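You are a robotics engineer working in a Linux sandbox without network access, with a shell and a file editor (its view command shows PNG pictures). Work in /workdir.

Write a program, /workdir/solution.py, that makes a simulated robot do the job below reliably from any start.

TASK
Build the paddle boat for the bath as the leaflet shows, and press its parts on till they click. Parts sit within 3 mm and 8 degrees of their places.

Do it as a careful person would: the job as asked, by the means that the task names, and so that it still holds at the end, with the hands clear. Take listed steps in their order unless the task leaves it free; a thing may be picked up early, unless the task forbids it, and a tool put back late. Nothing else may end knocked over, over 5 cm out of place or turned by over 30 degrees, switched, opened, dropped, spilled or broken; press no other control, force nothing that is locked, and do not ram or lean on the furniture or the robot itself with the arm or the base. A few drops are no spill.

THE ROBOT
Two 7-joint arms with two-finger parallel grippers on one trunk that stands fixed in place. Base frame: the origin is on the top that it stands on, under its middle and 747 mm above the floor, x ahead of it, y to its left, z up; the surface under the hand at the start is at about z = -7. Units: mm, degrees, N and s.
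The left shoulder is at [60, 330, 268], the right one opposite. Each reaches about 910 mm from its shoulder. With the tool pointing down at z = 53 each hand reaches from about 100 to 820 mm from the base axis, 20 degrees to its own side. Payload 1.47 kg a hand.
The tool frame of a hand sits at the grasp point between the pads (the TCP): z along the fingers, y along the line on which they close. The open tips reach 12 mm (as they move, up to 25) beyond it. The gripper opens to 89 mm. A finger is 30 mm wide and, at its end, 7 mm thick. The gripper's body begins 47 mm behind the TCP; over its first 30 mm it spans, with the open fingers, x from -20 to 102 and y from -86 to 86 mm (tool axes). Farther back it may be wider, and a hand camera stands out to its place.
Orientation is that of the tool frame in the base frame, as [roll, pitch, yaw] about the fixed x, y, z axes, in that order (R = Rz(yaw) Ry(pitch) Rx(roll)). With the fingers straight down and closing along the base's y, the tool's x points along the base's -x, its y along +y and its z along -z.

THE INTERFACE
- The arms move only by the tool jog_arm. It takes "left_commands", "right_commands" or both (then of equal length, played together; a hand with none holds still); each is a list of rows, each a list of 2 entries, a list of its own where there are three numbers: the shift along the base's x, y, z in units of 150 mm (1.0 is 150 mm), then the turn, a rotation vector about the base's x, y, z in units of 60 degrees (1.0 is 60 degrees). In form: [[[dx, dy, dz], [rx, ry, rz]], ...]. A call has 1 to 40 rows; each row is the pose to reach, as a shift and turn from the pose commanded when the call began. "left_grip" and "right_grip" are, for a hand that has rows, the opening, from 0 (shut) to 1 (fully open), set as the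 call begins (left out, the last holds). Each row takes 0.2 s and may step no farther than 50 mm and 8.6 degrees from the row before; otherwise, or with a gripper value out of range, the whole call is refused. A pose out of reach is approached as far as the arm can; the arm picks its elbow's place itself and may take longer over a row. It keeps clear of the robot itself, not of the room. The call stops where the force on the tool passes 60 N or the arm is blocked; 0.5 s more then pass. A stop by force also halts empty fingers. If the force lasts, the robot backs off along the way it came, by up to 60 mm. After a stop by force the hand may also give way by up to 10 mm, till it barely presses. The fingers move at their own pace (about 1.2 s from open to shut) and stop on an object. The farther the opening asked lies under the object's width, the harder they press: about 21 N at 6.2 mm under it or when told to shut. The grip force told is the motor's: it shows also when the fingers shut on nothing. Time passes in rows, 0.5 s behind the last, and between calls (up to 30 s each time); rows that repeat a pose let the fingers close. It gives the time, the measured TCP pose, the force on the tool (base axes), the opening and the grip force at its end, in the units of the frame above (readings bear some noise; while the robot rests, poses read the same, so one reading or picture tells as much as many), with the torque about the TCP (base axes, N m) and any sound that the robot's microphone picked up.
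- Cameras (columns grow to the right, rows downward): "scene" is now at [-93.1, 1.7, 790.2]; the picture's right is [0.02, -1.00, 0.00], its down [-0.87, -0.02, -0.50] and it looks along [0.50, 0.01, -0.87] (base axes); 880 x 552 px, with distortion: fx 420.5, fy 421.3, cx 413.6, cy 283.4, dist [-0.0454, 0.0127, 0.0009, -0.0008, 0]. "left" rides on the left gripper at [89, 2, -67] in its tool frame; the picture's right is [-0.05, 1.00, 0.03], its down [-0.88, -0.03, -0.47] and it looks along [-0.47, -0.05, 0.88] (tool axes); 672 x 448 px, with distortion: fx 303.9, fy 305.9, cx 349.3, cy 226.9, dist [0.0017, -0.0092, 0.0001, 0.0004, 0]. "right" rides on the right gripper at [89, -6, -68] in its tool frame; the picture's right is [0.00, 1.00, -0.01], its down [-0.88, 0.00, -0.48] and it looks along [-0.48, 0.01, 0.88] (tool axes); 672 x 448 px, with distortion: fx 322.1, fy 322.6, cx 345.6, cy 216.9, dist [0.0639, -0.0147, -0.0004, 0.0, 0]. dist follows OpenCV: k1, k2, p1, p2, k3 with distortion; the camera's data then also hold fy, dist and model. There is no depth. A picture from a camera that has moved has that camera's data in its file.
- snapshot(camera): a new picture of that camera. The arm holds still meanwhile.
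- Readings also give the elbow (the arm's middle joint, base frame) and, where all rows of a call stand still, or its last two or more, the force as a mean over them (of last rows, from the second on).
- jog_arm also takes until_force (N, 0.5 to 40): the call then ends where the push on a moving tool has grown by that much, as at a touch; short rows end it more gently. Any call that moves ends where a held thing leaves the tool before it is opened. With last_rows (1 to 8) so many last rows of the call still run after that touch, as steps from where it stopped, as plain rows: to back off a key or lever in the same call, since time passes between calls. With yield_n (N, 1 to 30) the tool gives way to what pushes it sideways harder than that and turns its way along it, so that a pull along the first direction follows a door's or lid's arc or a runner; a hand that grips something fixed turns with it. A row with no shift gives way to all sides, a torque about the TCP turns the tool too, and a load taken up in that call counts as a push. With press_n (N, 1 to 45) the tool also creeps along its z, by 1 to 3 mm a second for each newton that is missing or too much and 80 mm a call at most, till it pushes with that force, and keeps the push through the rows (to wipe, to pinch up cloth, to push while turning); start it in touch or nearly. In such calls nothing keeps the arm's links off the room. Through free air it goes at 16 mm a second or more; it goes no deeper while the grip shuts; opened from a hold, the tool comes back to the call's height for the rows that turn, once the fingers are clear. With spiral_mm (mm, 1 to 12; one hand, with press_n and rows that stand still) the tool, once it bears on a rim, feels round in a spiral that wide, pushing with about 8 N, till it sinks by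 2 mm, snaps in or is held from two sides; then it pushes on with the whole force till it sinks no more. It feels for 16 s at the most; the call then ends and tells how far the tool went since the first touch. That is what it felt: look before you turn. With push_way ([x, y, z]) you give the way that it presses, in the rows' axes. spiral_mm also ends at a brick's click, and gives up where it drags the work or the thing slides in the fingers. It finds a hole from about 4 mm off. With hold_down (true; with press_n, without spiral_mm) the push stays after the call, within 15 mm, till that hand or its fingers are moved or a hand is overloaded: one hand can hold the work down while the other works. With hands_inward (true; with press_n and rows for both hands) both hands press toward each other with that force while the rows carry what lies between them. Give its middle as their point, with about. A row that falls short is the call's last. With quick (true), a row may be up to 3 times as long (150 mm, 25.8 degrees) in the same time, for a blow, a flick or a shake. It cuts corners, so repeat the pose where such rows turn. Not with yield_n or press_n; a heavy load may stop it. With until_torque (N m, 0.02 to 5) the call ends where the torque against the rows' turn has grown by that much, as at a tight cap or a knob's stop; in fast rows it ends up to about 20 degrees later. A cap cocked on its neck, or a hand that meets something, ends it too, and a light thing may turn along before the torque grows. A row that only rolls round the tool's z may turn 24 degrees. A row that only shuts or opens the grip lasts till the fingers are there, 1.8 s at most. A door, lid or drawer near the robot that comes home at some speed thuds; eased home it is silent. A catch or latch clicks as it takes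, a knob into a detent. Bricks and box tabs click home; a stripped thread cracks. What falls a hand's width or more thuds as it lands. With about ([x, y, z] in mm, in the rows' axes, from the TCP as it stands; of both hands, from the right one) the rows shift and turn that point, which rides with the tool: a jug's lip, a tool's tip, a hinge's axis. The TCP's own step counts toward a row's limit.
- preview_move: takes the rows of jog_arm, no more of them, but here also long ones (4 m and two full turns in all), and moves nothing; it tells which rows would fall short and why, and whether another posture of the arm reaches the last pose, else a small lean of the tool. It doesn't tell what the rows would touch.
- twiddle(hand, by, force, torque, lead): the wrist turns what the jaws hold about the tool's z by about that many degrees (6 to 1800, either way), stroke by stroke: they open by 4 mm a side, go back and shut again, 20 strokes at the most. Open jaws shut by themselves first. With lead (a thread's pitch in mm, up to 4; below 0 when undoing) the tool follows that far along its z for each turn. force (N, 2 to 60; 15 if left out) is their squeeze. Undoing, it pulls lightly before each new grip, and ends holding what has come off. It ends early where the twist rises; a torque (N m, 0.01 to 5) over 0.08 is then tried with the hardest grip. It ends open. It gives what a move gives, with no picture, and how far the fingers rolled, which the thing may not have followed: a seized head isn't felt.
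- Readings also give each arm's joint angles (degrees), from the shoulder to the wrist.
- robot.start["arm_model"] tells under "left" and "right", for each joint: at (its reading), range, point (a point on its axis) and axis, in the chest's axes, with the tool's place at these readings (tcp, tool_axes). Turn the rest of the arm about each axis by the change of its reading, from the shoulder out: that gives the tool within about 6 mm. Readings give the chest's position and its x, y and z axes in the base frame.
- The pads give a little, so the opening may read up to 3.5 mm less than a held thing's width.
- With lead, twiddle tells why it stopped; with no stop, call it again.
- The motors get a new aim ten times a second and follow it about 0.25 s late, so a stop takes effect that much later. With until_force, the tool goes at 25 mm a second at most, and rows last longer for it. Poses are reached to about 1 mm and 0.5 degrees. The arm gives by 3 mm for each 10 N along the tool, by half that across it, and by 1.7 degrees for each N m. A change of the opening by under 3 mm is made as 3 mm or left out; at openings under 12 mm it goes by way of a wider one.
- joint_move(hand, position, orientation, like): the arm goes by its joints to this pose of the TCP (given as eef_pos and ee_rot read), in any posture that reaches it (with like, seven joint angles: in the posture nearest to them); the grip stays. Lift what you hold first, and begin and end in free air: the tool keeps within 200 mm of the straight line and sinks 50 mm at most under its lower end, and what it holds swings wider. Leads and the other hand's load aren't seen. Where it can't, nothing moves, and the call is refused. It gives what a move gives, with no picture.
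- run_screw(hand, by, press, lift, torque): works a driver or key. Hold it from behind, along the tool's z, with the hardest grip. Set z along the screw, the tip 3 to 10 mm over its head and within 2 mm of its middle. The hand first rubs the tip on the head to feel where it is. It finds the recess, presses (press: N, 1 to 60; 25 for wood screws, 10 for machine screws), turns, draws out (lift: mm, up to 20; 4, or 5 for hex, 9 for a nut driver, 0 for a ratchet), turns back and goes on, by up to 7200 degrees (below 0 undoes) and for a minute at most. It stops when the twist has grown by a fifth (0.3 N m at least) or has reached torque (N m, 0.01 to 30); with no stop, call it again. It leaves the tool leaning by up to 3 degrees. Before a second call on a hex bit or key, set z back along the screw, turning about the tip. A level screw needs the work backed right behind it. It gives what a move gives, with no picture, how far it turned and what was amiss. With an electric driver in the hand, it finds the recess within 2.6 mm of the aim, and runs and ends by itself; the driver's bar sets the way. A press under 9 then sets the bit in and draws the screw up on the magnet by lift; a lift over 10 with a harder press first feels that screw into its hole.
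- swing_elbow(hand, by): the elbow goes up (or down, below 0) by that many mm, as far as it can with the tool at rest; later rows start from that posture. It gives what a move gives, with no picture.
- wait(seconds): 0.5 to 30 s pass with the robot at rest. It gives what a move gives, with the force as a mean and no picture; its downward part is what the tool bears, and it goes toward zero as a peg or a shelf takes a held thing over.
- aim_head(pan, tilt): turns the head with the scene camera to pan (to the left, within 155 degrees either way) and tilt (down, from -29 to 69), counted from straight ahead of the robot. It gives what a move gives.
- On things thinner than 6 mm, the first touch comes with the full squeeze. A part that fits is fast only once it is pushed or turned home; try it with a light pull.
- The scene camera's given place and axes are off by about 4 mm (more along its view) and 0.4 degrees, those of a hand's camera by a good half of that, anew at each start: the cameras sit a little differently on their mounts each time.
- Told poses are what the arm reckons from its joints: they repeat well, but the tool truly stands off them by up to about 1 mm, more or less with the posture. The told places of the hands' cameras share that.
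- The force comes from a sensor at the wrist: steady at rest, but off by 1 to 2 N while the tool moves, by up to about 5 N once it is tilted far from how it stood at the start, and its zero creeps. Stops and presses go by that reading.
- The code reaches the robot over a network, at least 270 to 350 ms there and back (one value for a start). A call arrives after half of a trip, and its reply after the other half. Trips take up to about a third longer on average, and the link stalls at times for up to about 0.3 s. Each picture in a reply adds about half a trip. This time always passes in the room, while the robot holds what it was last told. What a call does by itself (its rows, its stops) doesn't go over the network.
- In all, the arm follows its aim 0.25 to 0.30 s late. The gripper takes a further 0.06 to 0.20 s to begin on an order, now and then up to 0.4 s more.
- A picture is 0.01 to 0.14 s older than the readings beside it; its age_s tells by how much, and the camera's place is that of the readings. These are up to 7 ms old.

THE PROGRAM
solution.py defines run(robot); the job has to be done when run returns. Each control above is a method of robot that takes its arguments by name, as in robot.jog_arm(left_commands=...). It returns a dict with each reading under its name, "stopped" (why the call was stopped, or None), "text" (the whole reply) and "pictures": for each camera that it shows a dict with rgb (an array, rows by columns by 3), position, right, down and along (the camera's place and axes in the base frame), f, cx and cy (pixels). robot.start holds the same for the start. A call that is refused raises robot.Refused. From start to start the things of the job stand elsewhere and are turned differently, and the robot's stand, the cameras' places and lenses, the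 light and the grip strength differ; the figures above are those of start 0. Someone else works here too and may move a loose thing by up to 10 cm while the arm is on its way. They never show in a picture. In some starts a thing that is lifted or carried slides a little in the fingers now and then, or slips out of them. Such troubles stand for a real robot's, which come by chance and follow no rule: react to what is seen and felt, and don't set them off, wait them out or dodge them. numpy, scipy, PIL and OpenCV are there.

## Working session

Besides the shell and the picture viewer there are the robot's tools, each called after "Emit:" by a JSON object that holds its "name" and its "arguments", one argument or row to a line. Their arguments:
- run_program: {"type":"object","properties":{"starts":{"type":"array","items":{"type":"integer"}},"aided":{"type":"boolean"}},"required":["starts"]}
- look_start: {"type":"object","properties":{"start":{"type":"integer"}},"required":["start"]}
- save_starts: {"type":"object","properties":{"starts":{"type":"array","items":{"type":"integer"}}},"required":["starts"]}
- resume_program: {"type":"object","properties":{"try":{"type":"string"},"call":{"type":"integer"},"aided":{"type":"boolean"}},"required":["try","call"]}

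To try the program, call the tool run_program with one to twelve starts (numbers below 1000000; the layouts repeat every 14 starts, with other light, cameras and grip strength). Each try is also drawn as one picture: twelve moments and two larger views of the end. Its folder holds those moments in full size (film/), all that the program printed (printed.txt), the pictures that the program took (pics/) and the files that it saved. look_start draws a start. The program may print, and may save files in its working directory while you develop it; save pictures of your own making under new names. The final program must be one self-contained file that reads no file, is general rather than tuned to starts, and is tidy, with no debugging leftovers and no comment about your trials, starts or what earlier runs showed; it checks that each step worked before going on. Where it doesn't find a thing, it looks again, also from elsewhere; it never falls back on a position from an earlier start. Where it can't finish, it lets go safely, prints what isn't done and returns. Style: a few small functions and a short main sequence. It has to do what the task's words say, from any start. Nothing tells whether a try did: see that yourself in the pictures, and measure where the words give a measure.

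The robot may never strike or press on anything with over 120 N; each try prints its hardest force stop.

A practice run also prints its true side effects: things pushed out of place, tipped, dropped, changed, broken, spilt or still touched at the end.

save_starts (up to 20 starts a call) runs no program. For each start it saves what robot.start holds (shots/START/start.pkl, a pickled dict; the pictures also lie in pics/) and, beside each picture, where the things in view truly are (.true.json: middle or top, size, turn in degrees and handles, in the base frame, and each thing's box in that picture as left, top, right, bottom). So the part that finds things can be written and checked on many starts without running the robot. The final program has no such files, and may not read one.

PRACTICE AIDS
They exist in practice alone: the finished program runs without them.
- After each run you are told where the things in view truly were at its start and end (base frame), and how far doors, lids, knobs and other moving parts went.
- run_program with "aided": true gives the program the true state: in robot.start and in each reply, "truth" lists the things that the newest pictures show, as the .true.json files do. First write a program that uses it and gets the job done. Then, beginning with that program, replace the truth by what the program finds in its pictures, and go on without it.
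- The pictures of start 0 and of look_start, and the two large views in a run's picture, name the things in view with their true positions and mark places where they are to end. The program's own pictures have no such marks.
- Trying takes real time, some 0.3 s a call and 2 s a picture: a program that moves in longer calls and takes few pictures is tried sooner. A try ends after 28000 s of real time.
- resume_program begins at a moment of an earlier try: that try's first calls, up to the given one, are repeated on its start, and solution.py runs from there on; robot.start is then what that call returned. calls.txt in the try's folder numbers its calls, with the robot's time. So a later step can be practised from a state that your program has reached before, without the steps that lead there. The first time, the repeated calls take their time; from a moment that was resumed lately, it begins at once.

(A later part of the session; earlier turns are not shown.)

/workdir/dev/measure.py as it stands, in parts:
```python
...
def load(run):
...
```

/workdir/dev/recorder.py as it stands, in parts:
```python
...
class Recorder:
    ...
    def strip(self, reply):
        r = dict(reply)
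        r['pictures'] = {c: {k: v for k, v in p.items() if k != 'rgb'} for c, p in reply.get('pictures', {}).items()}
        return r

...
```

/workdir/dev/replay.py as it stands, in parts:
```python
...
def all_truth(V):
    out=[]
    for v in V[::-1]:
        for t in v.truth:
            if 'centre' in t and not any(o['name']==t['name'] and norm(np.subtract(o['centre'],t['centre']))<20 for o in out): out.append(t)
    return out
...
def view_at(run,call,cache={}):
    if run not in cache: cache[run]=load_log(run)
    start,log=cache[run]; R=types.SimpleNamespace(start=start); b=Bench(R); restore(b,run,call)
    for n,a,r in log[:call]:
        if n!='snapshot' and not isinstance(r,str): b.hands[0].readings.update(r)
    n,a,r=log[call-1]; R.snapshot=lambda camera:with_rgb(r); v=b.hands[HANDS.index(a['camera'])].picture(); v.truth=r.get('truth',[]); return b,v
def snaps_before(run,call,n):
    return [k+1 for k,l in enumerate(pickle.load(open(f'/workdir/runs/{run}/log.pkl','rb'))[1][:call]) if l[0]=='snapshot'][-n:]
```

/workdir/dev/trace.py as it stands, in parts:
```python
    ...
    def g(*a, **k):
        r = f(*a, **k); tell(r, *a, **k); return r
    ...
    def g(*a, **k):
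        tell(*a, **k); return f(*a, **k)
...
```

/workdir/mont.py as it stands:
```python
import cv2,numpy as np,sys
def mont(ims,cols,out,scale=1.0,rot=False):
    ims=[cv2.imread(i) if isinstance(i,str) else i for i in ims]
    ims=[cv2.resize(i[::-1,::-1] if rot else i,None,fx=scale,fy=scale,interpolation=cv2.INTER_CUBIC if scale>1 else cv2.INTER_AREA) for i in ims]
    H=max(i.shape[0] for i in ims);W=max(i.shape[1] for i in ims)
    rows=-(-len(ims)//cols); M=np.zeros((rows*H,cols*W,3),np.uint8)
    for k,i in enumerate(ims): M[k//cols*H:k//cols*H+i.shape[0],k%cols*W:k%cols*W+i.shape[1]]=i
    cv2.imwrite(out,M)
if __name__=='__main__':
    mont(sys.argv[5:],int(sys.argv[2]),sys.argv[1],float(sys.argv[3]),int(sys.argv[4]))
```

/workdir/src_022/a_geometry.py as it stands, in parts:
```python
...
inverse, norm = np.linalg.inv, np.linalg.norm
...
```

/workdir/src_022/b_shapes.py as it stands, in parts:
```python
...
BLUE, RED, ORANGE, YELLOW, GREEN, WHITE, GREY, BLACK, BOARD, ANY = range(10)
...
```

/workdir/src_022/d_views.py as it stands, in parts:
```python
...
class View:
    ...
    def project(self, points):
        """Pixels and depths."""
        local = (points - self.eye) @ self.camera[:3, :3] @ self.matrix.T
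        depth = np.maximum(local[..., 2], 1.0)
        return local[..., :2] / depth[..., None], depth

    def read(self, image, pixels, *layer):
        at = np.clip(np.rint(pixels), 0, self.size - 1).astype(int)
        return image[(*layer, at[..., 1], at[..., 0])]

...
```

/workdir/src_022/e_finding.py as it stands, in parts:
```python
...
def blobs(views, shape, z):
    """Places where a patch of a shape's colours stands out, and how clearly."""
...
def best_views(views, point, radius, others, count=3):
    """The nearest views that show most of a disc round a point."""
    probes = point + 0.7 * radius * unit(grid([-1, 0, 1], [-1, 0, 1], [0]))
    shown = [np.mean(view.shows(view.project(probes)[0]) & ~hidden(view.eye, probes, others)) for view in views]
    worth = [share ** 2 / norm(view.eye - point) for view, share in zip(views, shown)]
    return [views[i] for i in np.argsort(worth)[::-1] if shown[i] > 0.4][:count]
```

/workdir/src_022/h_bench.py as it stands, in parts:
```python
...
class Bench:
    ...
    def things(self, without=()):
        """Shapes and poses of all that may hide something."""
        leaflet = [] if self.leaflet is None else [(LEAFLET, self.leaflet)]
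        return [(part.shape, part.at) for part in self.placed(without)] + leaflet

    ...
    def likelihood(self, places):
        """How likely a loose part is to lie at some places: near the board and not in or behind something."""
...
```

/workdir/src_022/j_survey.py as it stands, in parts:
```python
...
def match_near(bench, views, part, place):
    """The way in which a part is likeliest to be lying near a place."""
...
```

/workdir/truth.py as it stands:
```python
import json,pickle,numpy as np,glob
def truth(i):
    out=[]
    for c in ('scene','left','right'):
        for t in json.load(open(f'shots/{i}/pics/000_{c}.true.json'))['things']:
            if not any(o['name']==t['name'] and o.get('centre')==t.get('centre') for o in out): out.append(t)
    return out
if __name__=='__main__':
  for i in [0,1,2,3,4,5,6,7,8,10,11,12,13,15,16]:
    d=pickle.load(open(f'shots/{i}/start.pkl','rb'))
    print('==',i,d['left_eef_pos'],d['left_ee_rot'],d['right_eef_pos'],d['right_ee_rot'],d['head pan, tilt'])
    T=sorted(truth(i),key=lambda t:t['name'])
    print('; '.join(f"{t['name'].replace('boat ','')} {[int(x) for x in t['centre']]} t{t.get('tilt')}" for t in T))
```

```bash
cd /workdir && cat dev/all.py dev/ed.py; cat dev/t61.py | head -40; cat dev/tail_x.py; cat dev/fake.py | head -80; cat dev/t24.py
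```

```text
import glob,os
os.environ.setdefault('OMP_NUM_THREADS','1'); os.environ.setdefault('OPENBLAS_NUM_THREADS','1')
for f in sorted(glob.glob('/workdir/src/*.py'))+['/workdir/dev/common.py']: exec(compile(open(f).read(),f,'exec'))
from truth import truth
np.set_printoptions(suppress=True,precision=2,linewidth=200)
IDS=sorted(int(d) for d in os.listdir('/workdir/shots') if os.path.exists(f'/workdir/shots/{d}/start.pkl'))
exec(open('/workdir/dev/replay.py').read())
def sub(p,a,b):
    p=path(p); s=open(p).read(); assert a in s,(p,a); open(p,'w').write(s.replace(a,b))
def cut(p,a,b,new):
    p=path(p); s=open(p).read(); i=s.index(a); j=s.index(b,i+1) if b else len(s); open(p,'w').write(s[:i]+new+s[j:])
def path(p):
    import glob
    return glob.glob(f'/workdir/src/{p}_*.py')[0] if len(p)==1 else p
exec(open('dev/all.py').read())
for run,call,k in (('021_start27',481,6),('021_start25',630,9)):
    V=[view_at(run,c) for c in snaps_before(run,call,2)]; b=V[0][0]; V=[v for _,v in V]; p=b.parts[k]; t0=time.time()
    settle(b,V,p); print(p.name,p.at is not None and (p.middle,lean(p.at),refine(V,p.shape,p.at,b.things([p])).share),[(t['centre'],t['tilt']) for t in V[0].truth if p.name in t['name']],time.time()-t0)
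    if p.at is not None:
        pl=plan_fitting(b,p,6); print(pl.cost,plan_staging(b,p,b.hull.at).cost)
def body(robot):
    b = restore(robot, '017_start0', 64); p = b.parts[-1]; site = choose_site(b)
    for k in range(4):
        locate(b, p); note('FLAG', p.at[2, :3] * 100, p.middle, [t for t in robot.log[-1][2].get('truth', []) if 'flag' in t['name']])
        if lean(p.at) < 20: break
        carry(b, p, plan_staging(b, p, site, 85 + 150 * k))
run = traced(body)
class Fake:
    class Refused(Exception): pass
    def __init__(s,i):
        s.start=pickle.load(open(f'/workdir/shots/{i}/start.pkl','rb')); s.s=dict(s.start); C=pose(s.s['chest position']); C[:3,:3]=np.transpose(s.s['chest axes'])
        s.arms={h:Arm(s.s['arm_model'][h],C) for h in HANDS}; s.n=0; s.quiet=True
    def set(s,h,q):
        T=s.arms[h].forward(q)[0][0]; s.s[h+'_joint angles']=list(q); s.s[h+'_eef_pos']=list(T[:3,3]); s.s[h+'_ee_rot']=list(Rotation.from_matrix(T[:3,:3]).as_euler('xyz',True)); s.n+=1
        return {**s.s,'stopped':None}
    def joint_move(s,hand,position,orientation,like):
        if not s.quiet: print('  jm',hand,np.round(like),np.round(position))
        return s.set(hand,like)
    def jog_arm(s,**k):
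        h='left' if 'left_commands' in k else 'right'; r=np.array(k[h+'_commands'][-1]); q=s.s[h+'_joint angles']; T=s.arms[h].forward(q)[0][0]; T2=pose(turn=r[1]*60)@T; T2[:3,3]=T[:3,3]+r[0]*150
        if h+'_grip' in k: s.s[h+'_gripper_width']=88.8*k[h+'_grip']
        return s.set(h,s.arms[h].solve(T2[None],q)[0][0])
    def snapshot(s,camera): return s.start
exec(open('/workdir/dev/all.py').read()); exec(open('dev/fake.py').read())
def load_bench(i):
    b=Bench(Fake(i)); s,b.board,b.leaflet,ats=pickle.load(open(f'v/bench_{i}.pkl','rb')); b.move_boat(ats[0]@np.diag([s,s,s,1]))
    for p,a in zip(b.parts,ats): p.at=a
    for h in b.hands: h.swing(PARKED)
    return b
def do(b,p,plan,tag,t0):
    if plan.cost==np.inf: return f'{p.name} {tag} NONE'
    s=f"{p.name[:6]}{tag} {plan.hand.name[0]}{plan.cost:.0f}({plan.pick.cost:.0f},{plan.place.cost:.0f}) {lean(-plan.pick.tool):.0f}/{lean(-plan.place.tool):.0f}"+(f" {time.time()-t0:.0f}s" if time.time()-t0>8 else '')
    try:
        h=plan.hand; park(b,h.other); travel(b,h,plan.pick.above); h.jog(opening=plan.width); h.held,h.grasp=p,inverse(p.at)@plan.pick.tool; p.at=None; travel(b,h,plan.place.above)
    except Failed as e: s+=' ROUTE!'+str(bool(h.held)); sp=Space(b,h,h.other.posture); print(h.posture,sp.leeway(np.linspace(np.r_[60,plan.pick.above[1:]],plan.pick.above,12),h.width),plan.pick.above,plan.pick.tool[:3,3]); h.swing(plan.place.above)
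    h.held=None; p.at=plan.goal; h.jog(opening=88.8)
    return s
if __name__=='__main__':
  for i in map(int,sys.argv[1:]):
    b=load_bench(i); t0=T0=time.time(); site=choose_site(b); out=[f'== {i} site {site[:2,3].round()} {np.degrees(np.arctan2(site[1,0],site[0,0])):.0f} {time.time()-t0:.0f}s']
    zone=apply(site,grid(range(-140,141,20),range(-60,61,20),[0]))
    for p in b.loose():
        if crowding(b,p,site)>0: t0=time.time(); out.append(do(b,p,plan_staging(b,p,site),'~',t0))
    t0=time.time(); out.append(do(b,b.hull,best_plan(b,b.hull,[site]),'',t0)); b.hull.at=site
    for p in b.parts[1:]:
        hands=b.hands if p.name!='clip' else [b.hands[int(site[1,0]>0)]]
        for k in range(4):
            t0=time.time(); A=p.name=='flag' or k>1; plan=plan_fitting(b,p,25 if A else 6) if A or lean(p.at)<50 else NO_PLAN
            if plan.cost>30:
                st=plan_staging(b,p,site,85+150*k)
                if plan.cost>=st.cost+25+50*k:
                    out.append(do(b,p,st,'~'+(f'[{plan.cost:.0f}]' if plan.cost<1e9 else ''),t0))
                    if st.cost==np.inf: break
                    continue
            out.append(do(b,p,plan,'',t0)); break
        p.at=b.seat(p); p.mounted=True
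    print('; '.join(out),round(time.time()-T0),flush=True)
```

```bash
cd /workdir && cat dev/common.py | head -50; cat > dev/t63.py <<'E'
exec(open('dev/all.py').read())
run='022_start25'
ims=[]
for c in (227,229,231,233,238,246):
    b,v=view_at(run,c); ts=[t for t in v.truth if 'clip' in t['name']]
    t=min(ts,key=lambda t:-t.get('tilt',0)); px=v.project(np.array(t['centre'],float))[0].astype(int); print(c,t['centre'],t['tilt'],px)
    im=cv2.getRectSubPix(v.rgb,(90,90),tuple(map(float,px))); ims.append(cv2.resize(im,None,fx=4,fy=4,interpolation=cv2.INTER_CUBIC))
cv2.imwrite('v/a.png',np.vstack([np.hstack(ims[:3]),np.hstack(ims[3:])])[...,::-1])
E
python3 dev/t63.py
```

```text
import sys,glob,pickle,types,time
sys.path.insert(0,'/workdir')
from mont import mont
NAMES={'boat hull':'hull','ballast block':'ballast','paddle wheel':'wheel','life ring':'ring','boat cabin':'cabin','axle clip':'clip','deck vent':'vent','wheelhouse':'wheelhouse','smokestack':'stack','wheelhouse roof':'roof','smokestack crown':'crown','duck captain':'duck','boat mast':'mast','boat flag':'flag'}
def draw(view,shape,at,size=300,others=(),text=None):
    pts,n,w=outline(view,shape,at,others); px=view.project(apply(at,pts))[0]
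    if len(px)<3: return np.zeros((size,size,3),np.uint8)
    c=(px.min(0)+px.max(0))/2; r=(px.max(0)-px.min(0)).max()*0.6+4; k=size/2/r
    M=np.array([[k,0,size/2-k*c[0]],[0,k,size/2-k*c[1]]])
    im=cv2.warpAffine(view.rgb[...,::-1].copy(),M,(size,size),flags=cv2.INTER_CUBIC)
    for p in px*k+M[:,2]: cv2.circle(im,(int(round(p[0])),int(round(p[1]))),1 if size>250 else 0,(255,0,255),-1)
    if text: cv2.putText(im,text,(2,12),0,0.4,(0,0,0),3); cv2.putText(im,text,(2,12),0,0.4,(255,255,255),1)
    return im
def truth_error(part,T):
    ts=[t for t in T if NAMES.get(t['name'])==part.name]
    if not ts or part.at is None: return None,None
    mid=part.shape.middle.copy()
    if part.name=='duck': mid[0]=0
    c=apply(part.at,mid); t=min(ts,key=lambda t:norm(c-t['centre']))
    return c-t['centre'],t
def survey_offline(run):
    b,V=load_views(run); n=8 if run<'011' else 10
    learn_cameras(b,V[:n]); find_board(b,V[:n]); find_leaflet(b,V[:n])
    for v in V[n:]: v.hand.develop(v)
    measure_hull(b,V[n+8:n+11])
    return b,V[:n+11]
227 [429.0, 191.0, 14.0] 180 [338 272]
229 [429.0, 191.0, 14.0] 180 [405 211]
231 [429.0, 191.0, 14.0] 180 [350 223]
233 [429.0, 191.0, 14.0] 180 [351 225]
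238 [429.0, 191.0, 14.0] 180 [359 209]
246 [220.0, 72.0, 131.0] 179 [363 305]
```

View /workdir/v/a.png

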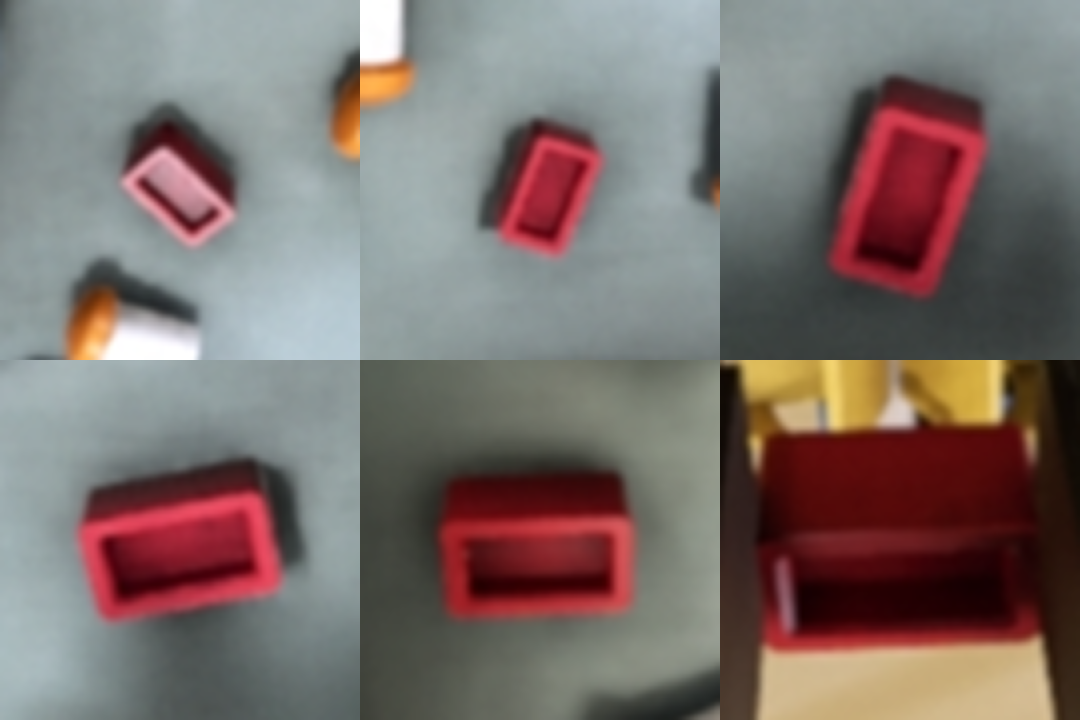

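```bash
cd /workdir && awk '($1>=108 && $1<=150) || $1>=345' runs/022_start21/trace.txt | cut -c1-230
```

```text
112 TAKE hull right cost 12 (3,4) lean 10/10 w 26.2 [251.  374.8  25.7] L0 -> [307.2 145.9   3.5] L0 t 249.7
117    grip_part hull 0.70 [-0.2 -0.2  0. ] [0. 0. 0.] err [-0.2  0.6  0.7] lean 0/0
126    follow_held hull 0.48 [-0.3  0.3  1.5] [0.  0.  0.1] err [-0.1  0.2  1.7] lean 0/2
128 FAILED something is in the way ['place_hull', 'carry', 'come_down', 'lower']
132      jog r [ -0.3  -0.2 -75.3] [0.  0.1 0. ] -> [276.8 370.3  52.5] F [0.6 0.5 1. ] 26.0  stopped in row 16 (right hand): the forc
132 FAILED something is in the way ['holding', 'put_back', 'come_down', 'lower']
133      jog r [-0.  -0.  -5.4] [0 0 0] -> [276.1 370.2  51.8] F [ 0.  -0.3  1.6] 26.0  stopped in row 2 (right hand): the force
143    fit_boat 0.51 [51, 51] [ 0.6 -0.7  0. ] [ 0.   0.  -0.2] err [ 0.7 -0.1  3.2] lean 1/0
143 CHECKPOINT hull
143 TAKE hull left cost 17 (7,1) lean 21/20 w 26.2 [251.7 372.9  28.2] L1 -> [307.2 145.9   3.5] L0 t 314.9
147    grip_part hull 0.40 [0.4 1.3 0. ] [0. 0. 0.] err [1.1 1.3 3.2] lean 1/0
348 CHECKPOINT clip
354    settle clip 0.82 [-0.1 -0.1 -6.2] [-0.4 -2.1  0.6] err [ 0.1 -0.2  0.6] lean 20/20
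354    settle vent 0.75 [-1.2  1.2 -1.3] [0.3 0.4 0.4] err [-0.4  0.6 -0.3] lean 103/102
354 TAKE clip right cost 37 (16,5) lean 20/1 w 25.9 [176.1 123.8  15.2] L20 -> [339.8  37.   40.7] L1 t 746.6
357    grip_part clip 0.31 [-0.1  1.9  0. ] [0. 0. 0.] err [-0.1  1.7  7.2] lean 20/20
361    width 0.0
361 FAILED the fingers don't hold the part ['grip_part', 'check_grip']
371    fit_boat 0.67 [67, 67] [0.6 0.4 0. ] [-0.   0.  -0.2] err [-0.   0.1  0.5] lean 1/0
371 CHECKPOINT clip
377    settle clip 0.83 [ 1.2 -0.6 -6.4] [ 1.1 -1.6 -0.8] err [0.1 1.1 0.7] lean 22/22
377 TAKE clip right cost 46 (14,7) lean 18/10 w 25.9 [177.1 123.1  15.5] L22 -> [339.9  37.2  40.7] L1 t 799.3
378 FAILED it found no way there; nothing moved ['grip_part', 'travel', 'swing', 'call']
385    grip_part clip 0.49 [0.8 1.9 0. ] [0. 0. 0.] err [0.9 3.  7.5] lean 22/22
387 FAILED something is in the way ['grip_part', 'come_down', 'lower']
399    fit_boat 0.58 [58, 58] [0.2 0.5 0. ] [ 0.  -0.   0.1] err [0.2 0.6 0.5] lean 1/0
399 CHECKPOINT clip
403    settle clip 0.83 [ 0.4 -0.5 -6. ] [-0.4 -0.1 -0.3] err [0.5 0.7 1.5] lean 22/22
403 TAKE clip right cost 23 (2,2) lean 12/20 w 15.4 [177.5 122.7  15.5] L22 -> [467.4  91.9   3.5] L0 t 851.7
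408    grip_part clip 0.38 [-0.5 -0.6  0. ] [0. 0. 0.] err [0.  0.  7.5] lean 22/22
412    width 0.0
412 FAILED the fingers don't hold the part ['grip_part', 'check_grip']
420    fit_boat 0.66 [66, 66] [-0.3 -0.5  0. ] [ 0.  -0.   0.1] err [-0.1  0.1  0.5] lean 1/0
420 CHECKPOINT clip
424    settle clip 0.79 [-0.9  0.2 -6.6] [ 1.   0.4 -2.3] err [ 0.6 -0.1  0.9] lean 22/21
424 TAKE clip right cost 22 (3,2) lean 13/20 w 15.4 [176.6 122.9  15.4] L22 -> [467.4  91.9   3.5] L0 t 899.7
426    grip_part clip 0.57 [ 1.5 -2.   0. ] [-0.  0.  0.] err [ 2.1 -2.1  7.4] lean 22/21
430    width 0.0
430 FAILED the fingers don't hold the part ['grip_part', 'check_grip']
438    fit_boat 0.69 [69, 69] [-0.1 -0.1  0. ] [-0.  -0.   0.1] err [-0.3 -0.   0.5] lean 1/0
438 CHECKPOINT clip
```

```bash
cd /workdir && awk '($1>=60 && $1<=335) || ($1>=670&&$1<=705)|| $1>=775' runs/022_start34/trace.txt | grep -v "settle.* 0\.[012]" | cut -c1-230
```

```text
66    fit_boat 0.65 [65, 65] [1.2 0.2 0.6] [ 0.  0. -0.] err [-0.1 -1.8 -0.5] lean 0/0
66    fit_boat 0.66 [66, 65] [-0.2  0.2 -0.3] [0.  0.  0.1] err [-0.2 -1.6 -0.7] lean 0/0
66    settle clip 0.57 [ 0.4 -0.2 -2.2] [11.2 -4.5 -0.4] err [-0.4 -0.8 -1.6] lean 3/0
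66    settle clip 0.57 [ 0.6 -0.2 -2.1] [ 8.6  7.6 -1.1] err [-0.6 -0.9 -1.5] lean 3/0
66    settle clip 0.58 [ 1.6  0.6 -2.3] [-1.4  8.   0.5] err [-0.2 -0.8 -1.7] lean 7/0
66 CHECKPOINT hull
144    settle ballast 0.38 [-1.9  4.1 -5.7] [6.9 2.3 0.8] err [385.7 222.1  -7.1] lean 24/0
144    settle ballast 0.31 [-0.  -0.   0.6] [ 0.  0. -0.] err [386.7 221.2   0.7] lean 0/0
185 FAILED the ballast is not to be found ['persist', 'place_hull', 'locate']
190 TAKE ballast left cost 22 (0,0) lean 0/0 w 24.1 [ 297.1 -147.6   18. ] L0 -> [528.   21.9   2.8] L0 t 461.4
195    grip_part ballast 0.59 [ 0.6 -0.1  0. ] [0. 0. 0.] err [ 0.7 -0.7 -0. ] lean 0/0
203    follow_held ballast 0.44 [-0.9 -0.  -0.5] [-0.  0.  0.] err [ 0.1 -0.4  0.3] lean 0/0
213 TAKE crown right cost 23 (1,1) lean 0/0 w 28.3 [382.1 -30.6  10.1] L0 -> [ 660.9 -264.5    2.8] L0 t 512.2
218    grip_part crown 0.78 [-0.1 -0.7  0. ] [0. 0. 0.] err [-0.1 -0.3  0.1] lean 0/0
226    follow_held crown 0.73 [0.9 0.3 0. ] [-0.  0. -0.] err [-1.  -0.7 -0.8] lean 0/0
232 TAKE hull left cost 5 (0,0) lean 0/0 w 26.7 [ 535.8 -154.6   25.3] L0 -> [311.5 -83.2   2.8] L0 t 558.5
237    grip_part hull 0.56 [-0.1  1.   0. ] [0. 0. 0.] err [-0.4 -0.6 -0.7] lean 0/0
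245    follow_held hull 0.58 [ 0.  -0.1 -0.2] [ 0.   0.  -0.1] err [ 0.3 -0.1 -0.1] lean 1/1
246      jog l [ -0.1  -0.6 -75. ] [ 0.5 -0.1  0.2] -> [285.3 -83.6  53.4] F [-1.5 -0.4 -0.1] 26.8  stopped in row 15 (left hand): the force
246 FAILED something is in the way ['place_hull', 'carry', 'come_down', 'lower']
249      jog l [  0.1  -0.1 -75.2] [ 0.1  0.3 -0.1] -> [ 540.8 -129.1   65.5] F [-0.9 -0.9  1. ] 26.4  stopped in row 15 (left hand): the force
249 FAILED something is in the way ['holding', 'put_back', 'come_down', 'lower']
250      jog l [ -0.   -0.  -19.6] [0 0 0] -> [ 540.5 -129.1   65.7] F [-1.  -0.4  0.7] 26.8  stopped in row 2 (left hand): the force 
258    fit_boat 0.21 [15, 21] [0. 0. 0.] [0. 0. 0.] err [ 1.7 -2.9 18.9] lean 0/0
267    fit_boat 0.62 [62, 62] [-0.1  0.3  0. ] [0.  0.  0.2] err [-0.3 -0.1 -0.7] lean 0/0
267 CHECKPOINT hull
267 TAKE hull right cost 6 (0,1) lean 0/0 w 26.7 [ 534.7 -152.1   25.3] L0 -> [311.5 -83.2   2.8] L0 t 636.0
273    grip_part hull 0.63 [-0.1 -1.5  0. ] [0. 0. 0.] err [-0.4 -1.6 -0.7] lean 0/0
281 FAILED the hull has turned in the fingers ['place_hull', 'carry', 'follow_held', 'follow_held']
281    follow_held hull 0.37 [0. 0. 0.] [0. 0. 0.] err [-0.5  0.2  4.1] lean 0/2
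284      jog r [ -0.1  -0.3 -74.5] [ 0.1  0.1 -0.1] -> [ 540.9 -126.7   52. ] F [ 0.8 -0.9  0.8] 26.4  stopped in row 15 (right hand): the forc
284 FAILED something is in the way ['holding', 'put_back', 'come_down', 'lower']
285      jog r [-0.  -0.  -6.1] [0 0 0] -> [ 540.6 -126.7   51.3] F [ 0.5 -0.6  1. ] 26.4  stopped in row 2 (right hand): the force
293    fit_boat 0.38 [38, 38] [0. 0. 0.] [0. 0. 0.] err [ 1.2 -1.1  5. ] lean 1/0
301    fit_boat 0.63 [63, 63] [0.  0.5 0. ] [ 0.   0.  -0.1] err [-0.1 -1.1 -0.7] lean 0/0
301 CHECKPOINT hull
301 TAKE hull left cost 7 (0,0) lean 0/0 w 26.7 [ 533.9 -152.1   25.3] L0 -> [311.5 -83.2   2.8] L0 t 702.1
306    grip_part hull 0.62 [0.9 0.8 0. ] [0. 0. 0.] err [ 0.9 -0.4 -0.7] lean 0/0
315    follow_held hull 0.54 [-0.5 -0.1 -0.5] [0. 0. 0.] err [ 0.5 -0.9 -0.1] lean 0/0
327    fit_boat 0.72 [72, 72] [-0.4  0.9 -0.4] [ 0. -0. -0.] err [-0.2 -0.2 -0.5] lean 0/0
331      jog l [-0. -0. -8.] [0 0 0] -> [311.7  -0.5  62.8] F [-1.5 -0.6  1.3] 0.0  stopped in row 5 (left hand): the force 
332      jog l [ 0.  0. -2.] [0. 0. 0.] -> [311.9  -0.7  62.8] F [-2.5  0.6  5.3] 0.0  
335    level err [-0.2 -0.2  0.6] lean 0/0
335 CHECKPOINT ballast
670 CHECKPOINT stack
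677 TAKE stack left cost 104 (6,3) lean 9/9 w 23.7 [ 118.6 -136.8    9. ] L91 -> [462.4 -81.2  16.2] L91 t 1443.0
679    grip_part stack 0.80 [0.3 0.4 0. ] [0. 0. 0.] err [ 0.8 -0.4  1. ] lean 91/90
686 FAILED the left arm is held up ['__enter__', 'holding', 'travel', 'swing']
695    fit_boat 0.54 [54, 54] [0.4 0.1 0. ] [-0.   0.   0.1] err [-0.1 -0.7  0.6] lean 0/0
695 CHECKPOINT stack
701 TAKE stack right cost 63 (26,1) lean 53/40 w 23.7 [ 195.5 -147.7   16.2] L91 -> [496.9 -95.5   3.9] L0 t 1501.1
780 TAKE wheelhouse right cost 25 (7,1) lean 40/40 w 33.6 [ 178.6 -240.3   12.7] L0 -> [496.9 -95.5   3.9] L0 t 1665.7
787    grip_part wheelhouse 0.63 [-0.4  0.6  0. ] [0. 0. 0.] err [0.2 0.3 0.7] lean 0/0
796    follow_held wheelhouse 0.73 [0.7 0.2 0.7] [-0.  0.  0.] err [ 1.5 -0.8 -1. ] lean 0/0
806 TAKE wheelhouse left cost 5 (0,0) lean 0/0 w 37.5 [496.4 -95.6  19.7] L0 -> [310.5 -71.2  70.9] L0 t 1723.7
812    grip_part wheelhouse 0.74 [0.1 0.2 0. ] [0. 0. 0.] err [ 0.5 -0.4  0.7] lean 0/0
816    width 0.0
816 FAILED the fingers don't hold the part ['grip_part', 'check_grip']
824    fit_boat 0.61 [61, 61] [-0.4  0.9  0. ] [-0.  -0.   0.4] err [ 0.  -0.2  0.6] lean 0/0
824 CHECKPOINT wheelhouse
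```

```bash
cd /workdir && cat > dev/show.py <<'E'
import sys,pickle,numpy as np
np.set_printoptions(suppress=True,precision=1,linewidth=200)
run,a,b=sys.argv[1],int(sys.argv[2]),int(sys.argv[3]); keys=sys.argv[4:]
start,log=pickle.load(open(f'/workdir/runs/{run}/log.pkl','rb'))
for k in range(a,b+1):
    n,arg,r=log[k-1]
    if isinstance(r,str): print(k,n,'REFUSED',r); continue
    if n=='snapshot':
        print(k,'snap',arg['camera'],[(t['name'][-9:],t.get('centre'),t.get('turn',t.get('yaw')),t.get('tilt')) for t in r.get('truth',[]) if any(x in t['name'] for x in keys)]); continue
    h=arg.get('hand') or ('left' if 'left_commands' in arg else 'right'); c=arg.get(h+'_commands')
    print(k,n[:3],h[0],f"t{r['t']:.0f}",np.array(c[-1][0])*150 if c else np.array(arg.get('position',0)),'->',np.array(r[h+'_eef_pos']),'w',r[h+'_gripper_width'],'F',np.array(r[h+'_wrist_force']),np.round(r[h+'_joint angles']).astype(int) if 'q' in keys else '',r.get('heard') or '',(r['stopped'] or '')[:90], r['text'].split('t: ')[0][:200].strip() if 'text' in keys else '')
E
python3 dev/show.py 022_start21 117 135 hull q text; python3 dev/show.py 022_start34 237 258 hull;  python3 dev/show.py 022_start34 812 824 wheelhouse
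```

```text
117 snap right [('boat hull', [251.0, 374.0, 25.0], -92.0, 0)]
118 jog r t265 [0. 0. 0.] -> [276.3 370.1 121.3] w 42.3 F [0.3 0.1 0.7] [ 52  61  41  54 -36  66  -2]   
119 jog r t268 [ -0.2   0.4 -74.2] -> [275.9 370.8  47.3] w 42.3 F [0.2 0.1 0.7] [ 53  66  39  57 -38  58  -1]   
120 jog r t270 [ 0.2 -0.3 -0.2] -> [275.9 370.9  47.7] w 42.3 F [0.1 0.  0.8] [ 53  66  39  57 -38  58   0]   
121 jog r t271 [0. 0. 0.] -> [276.2 370.8  47.8] w 26.0 F [0.1 0.2 0.8] [ 53  66  39  57 -38  58   0]   
122 jog r t272 [-0. -0.  0.] -> [276.2 370.8  47.8] w 26.0 F [0.1 0.1 0.8] [ 53  66  39  57 -38  58   0]   
123 jog r t274 [ 0.  0. 75.] -> [276.3 370.5 122.2] w 26.0 F [ 0.3  0.4 -0.1] [ 53  60  40  54 -35  66  -2]   
124 joi r t276 [253.  278.5 220.9] -> [252.9 278.5 220.4] w 26.0 F [ 0.2 -0.2 -0.1] [ 61  39  21  66 -18  80  76]   
125 joi r t279 [281.8 148.9 122.1] -> [281.3 148.6 122.2] w 26.0 F [ 0.4 -0.3  0.1] [ 65  24   2 102  -5  64 159]   
126 snap right [('boat hull', [307.0, 146.0, 97.0], 90.0, 2)]
127 jog r t284 [  0.8  -0.2 -73.4] -> [283.3 150.1  51.3] w 26.0 F [-0.1 -2.2  4.9] [ 65  30   2 105  -6  53 160]   
128 jog r t285 [-1.2 -1.7 -2.5] -> [282.6 150.4  51.8] w 26.0 F [ 0.2 -0.1  7.1] [ 65  30   1 105  -6  54 160]   
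129 jog r t286 [ 0.   0.  70.3] -> [281.3 146.2 116.2] w 26.0 F [ 0.5 -0.6 -0.1] [ 66  25   2 101  -5  64 160]   
130 joi r t289 [250.  277.6 216.3] -> [250.1 278.  216.2] w 26.0 F [ 0.4 -0.5 -0.3] [ 62  39  21  66 -17  80  76]   
131 joi r t292 [276.3 370.7 122.1] -> [276.6 370.9 122.4] w 26.0 F [ 0.6  0.  -0.1] [ 53  61  41  54 -36  66  -2]   
132 jog r t296 [ -0.3  -0.2 -75.3] -> [276.8 370.3  52.5] w 26.0 F [0.6 0.5 1. ] [ 53  65  38  57 -37  59  -1]  stopped in row 16 (right hand): the force on the tool changed by as much as was asked; the 
133 jog r t298 [-0.  -0.  -5.4] -> [276.1 370.2  51.8] w 26.0 F [ 0.  -0.3  1.6] [ 54  66  38  56 -37  59  -1]  stopped in row 2 (right hand): the force on the tool changed by as much as was asked; the  
134 jog r t299 [0. 0. 0.] -> [276.2 370.1  51.7] w 42.3 F [0.4 0.3 0.5] [ 53  65  38  58 -37  58  -1]   
135 jog r t300 [-0. -0.  0.] -> [276.2 370.1  51.7] w 42.3 F [0.4 0.2 0.6] [ 53  65  38  58 -37  58  -1]   
237 snap left [('boat hull', [536.0, -153.0, 26.0], -9.0, 0)]
238 jog l t573 [0. 0. 0.] -> [ 540.2 -129.4  120.6] w 43.2 F [-1.5 -0.4  0.1]    
239 jog l t577 [ -0.2   1.4 -74.7] -> [ 540.1 -128.3   45.8] w 43.2 F [-1.4 -0.9  0.5]    
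240 jog l t578 [-0.1  0.3  0.1] -> [ 539.6 -127.1   46.4] w 43.2 F [-1.7 -0.5  0.6]    
241 jog l t579 [0. 0. 0.] -> [ 539.8 -127.1   46.5] w 26.8 F [-1.6 -0.7  0.2]    
242 jog l t580 [-0.   0.   0.1] -> [ 539.8 -127.2   46.7] w 26.8 F [-1.6 -0.3  0.3]    
243 jog l t582 [ 0.  0. 75.] -> [ 539.9 -127.1  121.7] w 26.8 F [-1.7 -0.5 -0.7]    
244 joi l t586 [285.6 -83.2 120.9] -> [285.6 -83.  120.7] w 26.8 F [-1.1 -0.8 -0.9]    
245 snap left [('boat hull', [311.0, -83.0, 100.0], 90.0, 1)]
246 jog l t590 [ -0.1  -0.6 -75. ] -> [285.3 -83.6  53.4] w 26.8 F [-1.5 -0.4 -0.1]   stopped in row 15 (left hand): the force on the tool changed by as much as was asked; the  
247 jog l t592 [ 0.   0.  67.5] -> [285.5 -83.9 122. ] w 26.8 F [-1.2 -0.6 -0.4]    
248 joi l t596 [ 540.1 -129.1  120.9] -> [ 540.  -129.   121.1] w 26.4 F [-1.6 -0.3 -0.4]    
249 jog l t599 [  0.1  -0.1 -75.2] -> [ 540.8 -129.1   65.5] w 26.4 F [-0.9 -0.9  1. ]   stopped in row 15 (left hand): the force on the tool changed by as much as was asked; the  
250 jog l t601 [ -0.   -0.  -19.6] -> [ 540.5 -129.1   65.7] w 26.8 F [-1.  -0.4  0.7]   stopped in row 2 (left hand): the force on the tool changed by as much as was asked; the c 
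251 jog l t602 [0. 0. 0.] -> [ 540.5 -129.3   65.6] w 42.8 F [-1.7 -0.8  0.2]    
252 jog l t603 [0. 0. 0.] -> [ 540.5 -129.2   65.6] w 42.8 F [-1.6 -0.8  0.3]    
253 jog l t605 [ 0.  0. 75.] -> [ 539.8 -128.6  139.4] w 42.8 F [-1.5 -0.7 -0.3]    
254 jog l t606 [0. 0. 0.] -> [ 539.9 -128.8  140.4] w 88.8 F [-1.4 -0.8  0.5]    
255 joi l t609 [ 565.2 -147.4  172.7] -> [ 565.2 -147.3  172.4] w 88.8 F [-1.5 -0.4  0.5]    
256 snap left [('boat hull', [535.0, -152.0, 26.0], -12.0, 0)]
257 joi l t614 [571.  -98.9 158.4] -> [571.1 -98.8 158.2] w 88.8 F [-1.2 -0.3  0.1]    
258 snap left [('boat hull', [535.0, -152.0, 26.0], -12.0, 0)]
812 snap left [('heelhouse', [496.0, -95.0, 19.0], -90.0, 0), ('ouse roof', [188.0, -6.0, 6.0], 121.0, 7)]
813 jog l t1742 [0. 0. 0.] -> [496.5 -95.7 115.4] w 53.6 F [-2.1  0.9  1.1]    
814 jog l t1746 [ -0.    0.3 -75.2] -> [496.3 -95.7  39.7] w 53.6 F [-1.8  1.2  1.3]    
815 jog l t1747 [0.2 0.3 0.5] -> [496.1 -95.4  40.6] w 53.6 F [-1.7  1.   1.1]    
816 jog l t1749 [0. 0. 0.] -> [496.3 -95.4  40.5] w 0.0 F [-1.9  1.1  0.9]    
817 jog l t1750 [0. 0. 0.] -> [496.4 -95.1  40.5] w 53.6 F [-1.9  1.   1.2]    
818 jog l t1752 [-0.   0.   0.1] -> [496.4 -95.1  40.5] w 53.6 F [-1.9  0.8  1.2]    
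819 jog l t1753 [ 0.  0. 75.] -> [496.2 -94.3 116. ] w 53.6 F [-1.9  1.   0.8]    
820 jog l t1755 [0. 0. 0.] -> [496.4 -94.4 116.1] w 88.4 F [-2.   0.7  1.1]    
821 joi l t1759 [ 331.2 -114.   154.4] -> [ 330.8 -113.6  154.4] w 88.4 F [-1.7  1.   1.5]    
822 snap left [('heelhouse', [545.0, -59.0, 19.0], -88.0, 0), ('ouse roof', [188.0, -6.0, 6.0], 121.0, 7)]
823 joi l t1764 [ 359.7 -136.6  140.1] -> [ 360.  -136.6  139.7] w 88.4 F [-1.8  0.9  1. ]    
824 snap left [('heelhouse', [545.0, -59.0, 19.0], -88.0, 0), ('ouse roof', [188.0, -6.0, 6.0], 121.0, 7)]
```

```bash
cd /workdir && cat > dev/t64.py <<'E'
exec(open('dev/all.py').read())
run='022_start34'
V=[view_at(run,c) for c in snaps_before(run,66,30)]; b=V[0][0]; V=[v for _,v in V]
p=b.parts[1]; T=[t for t in all_truth(V) if 'ballast' in t['name']][0]; c=np.array(T['centre'],float); print(T, b.scale, b.board[2,3])
places, clarity = blobs(V, p.shape, b.board[2, 3] + 14); ch=clarity*b.likelihood(places); o=np.argsort(-ch)
for i in o[:30]: print(places[i],round(clarity[i],3),round(ch[i],3),round(norm((places[i]-c)[:2])))
near=best_views(V,c,30,b.things([p]),4); ims=[];ms=[];os_=[]
for v in near:
    px=tuple(map(float,v.project(c)[0])); g=lambda a:cv2.resize(cv2.getRectSubPix(a,(130,130),px),None,fx=2.3,fy=2.3,interpolation=cv2.INTER_CUBIC)
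    ims.append(g(v.rgb)); ms.append(g(np.dstack([v.colours[GREY]]*3))); os_.append(g(np.dstack([np.uint8(v.odd*255)]*3)))
cv2.imwrite('v/a.png',np.vstack([np.hstack(ims),np.hstack(ms),np.hstack(os_)])[...,::-1])
print(match_near(b,V,p,np.r_[c[:2],b.board[2,3]+14]))
E
python3 dev/t64.py
```

```text
{'name': 'ballast block', 'centre': [297.0, -147.0, 18.0], 'size': [48.0, 24.0, 31.0], 'yaw': 113.0, 'tilt': 0, 'foot_top_z': [3.0, 33.0]} 0.9812719812307984 2.7606059836735177
[ 200.   -156.     16.76] 0.278 0.278 97
[ -40.   -336.     16.76] 0.533 0.226 386
[ 276.   -176.     16.76] 0.212 0.212 36
[ 788.   -312.     16.76] 0.196 0.196 518
[860.   -24.    16.76] 0.191 0.191 576
[272.   132.    16.76] 0.185 0.185 280
[1040.   -276.     16.76] 0.374 0.149 754
[1076.      4.     16.76] 0.265 0.123 793
[ 900.   -636.     16.76] 0.343 0.119 776
[ 808.   -624.     16.76] 0.33 0.109 699
[ 628.   -268.     16.76] 0.094 0.094 352
[1076.    -64.     16.76] 0.215 0.093 783
[ 644.   -204.     16.76] 0.086 0.086 352
[ 880.   -316.     16.76] 0.111 0.081 607
[-32.   336.    16.76] 0.298 0.076 584
[960.   -80.    16.76] 0.103 0.07 666
[228.   -20.    16.76] 0.062 0.062 145
[  92.   -480.     16.76] 0.198 0.055 391
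[968.   196.    16.76] 0.122 0.051 754
[ 984.   -220.     16.76] 0.092 0.049 691
[868.   268.    16.76] 0.128 0.045 706
[  40.   -544.     16.76] 0.217 0.045 473
[784.     4.    16.76] 0.044 0.044 510
[304.   328.    16.76] 0.088 0.044 475
[972.   400.    16.76] 0.216 0.041 869
[ 268.   -464.     16.76] 0.117 0.041 318
[-40.   536.    16.76] 0.206 0.041 762
[100.   460.    16.76] 0.106 0.039 638
[ 640.   -556.     16.76] 0.107 0.039 534
[ 84.   580.    16.76] 0.164 0.039 758
Match(share=np.float64(0.5981049601901935), at=array([[  -0.39,   -0.92,   -0.04,  297.95],
       [   0.92,   -0.39,    0.01, -148.07],
       [  -0.02,   -0.03,    1.  ,    3.13],
       [   0.  ,    0.  ,    0.  ,    1.  ]]))
```

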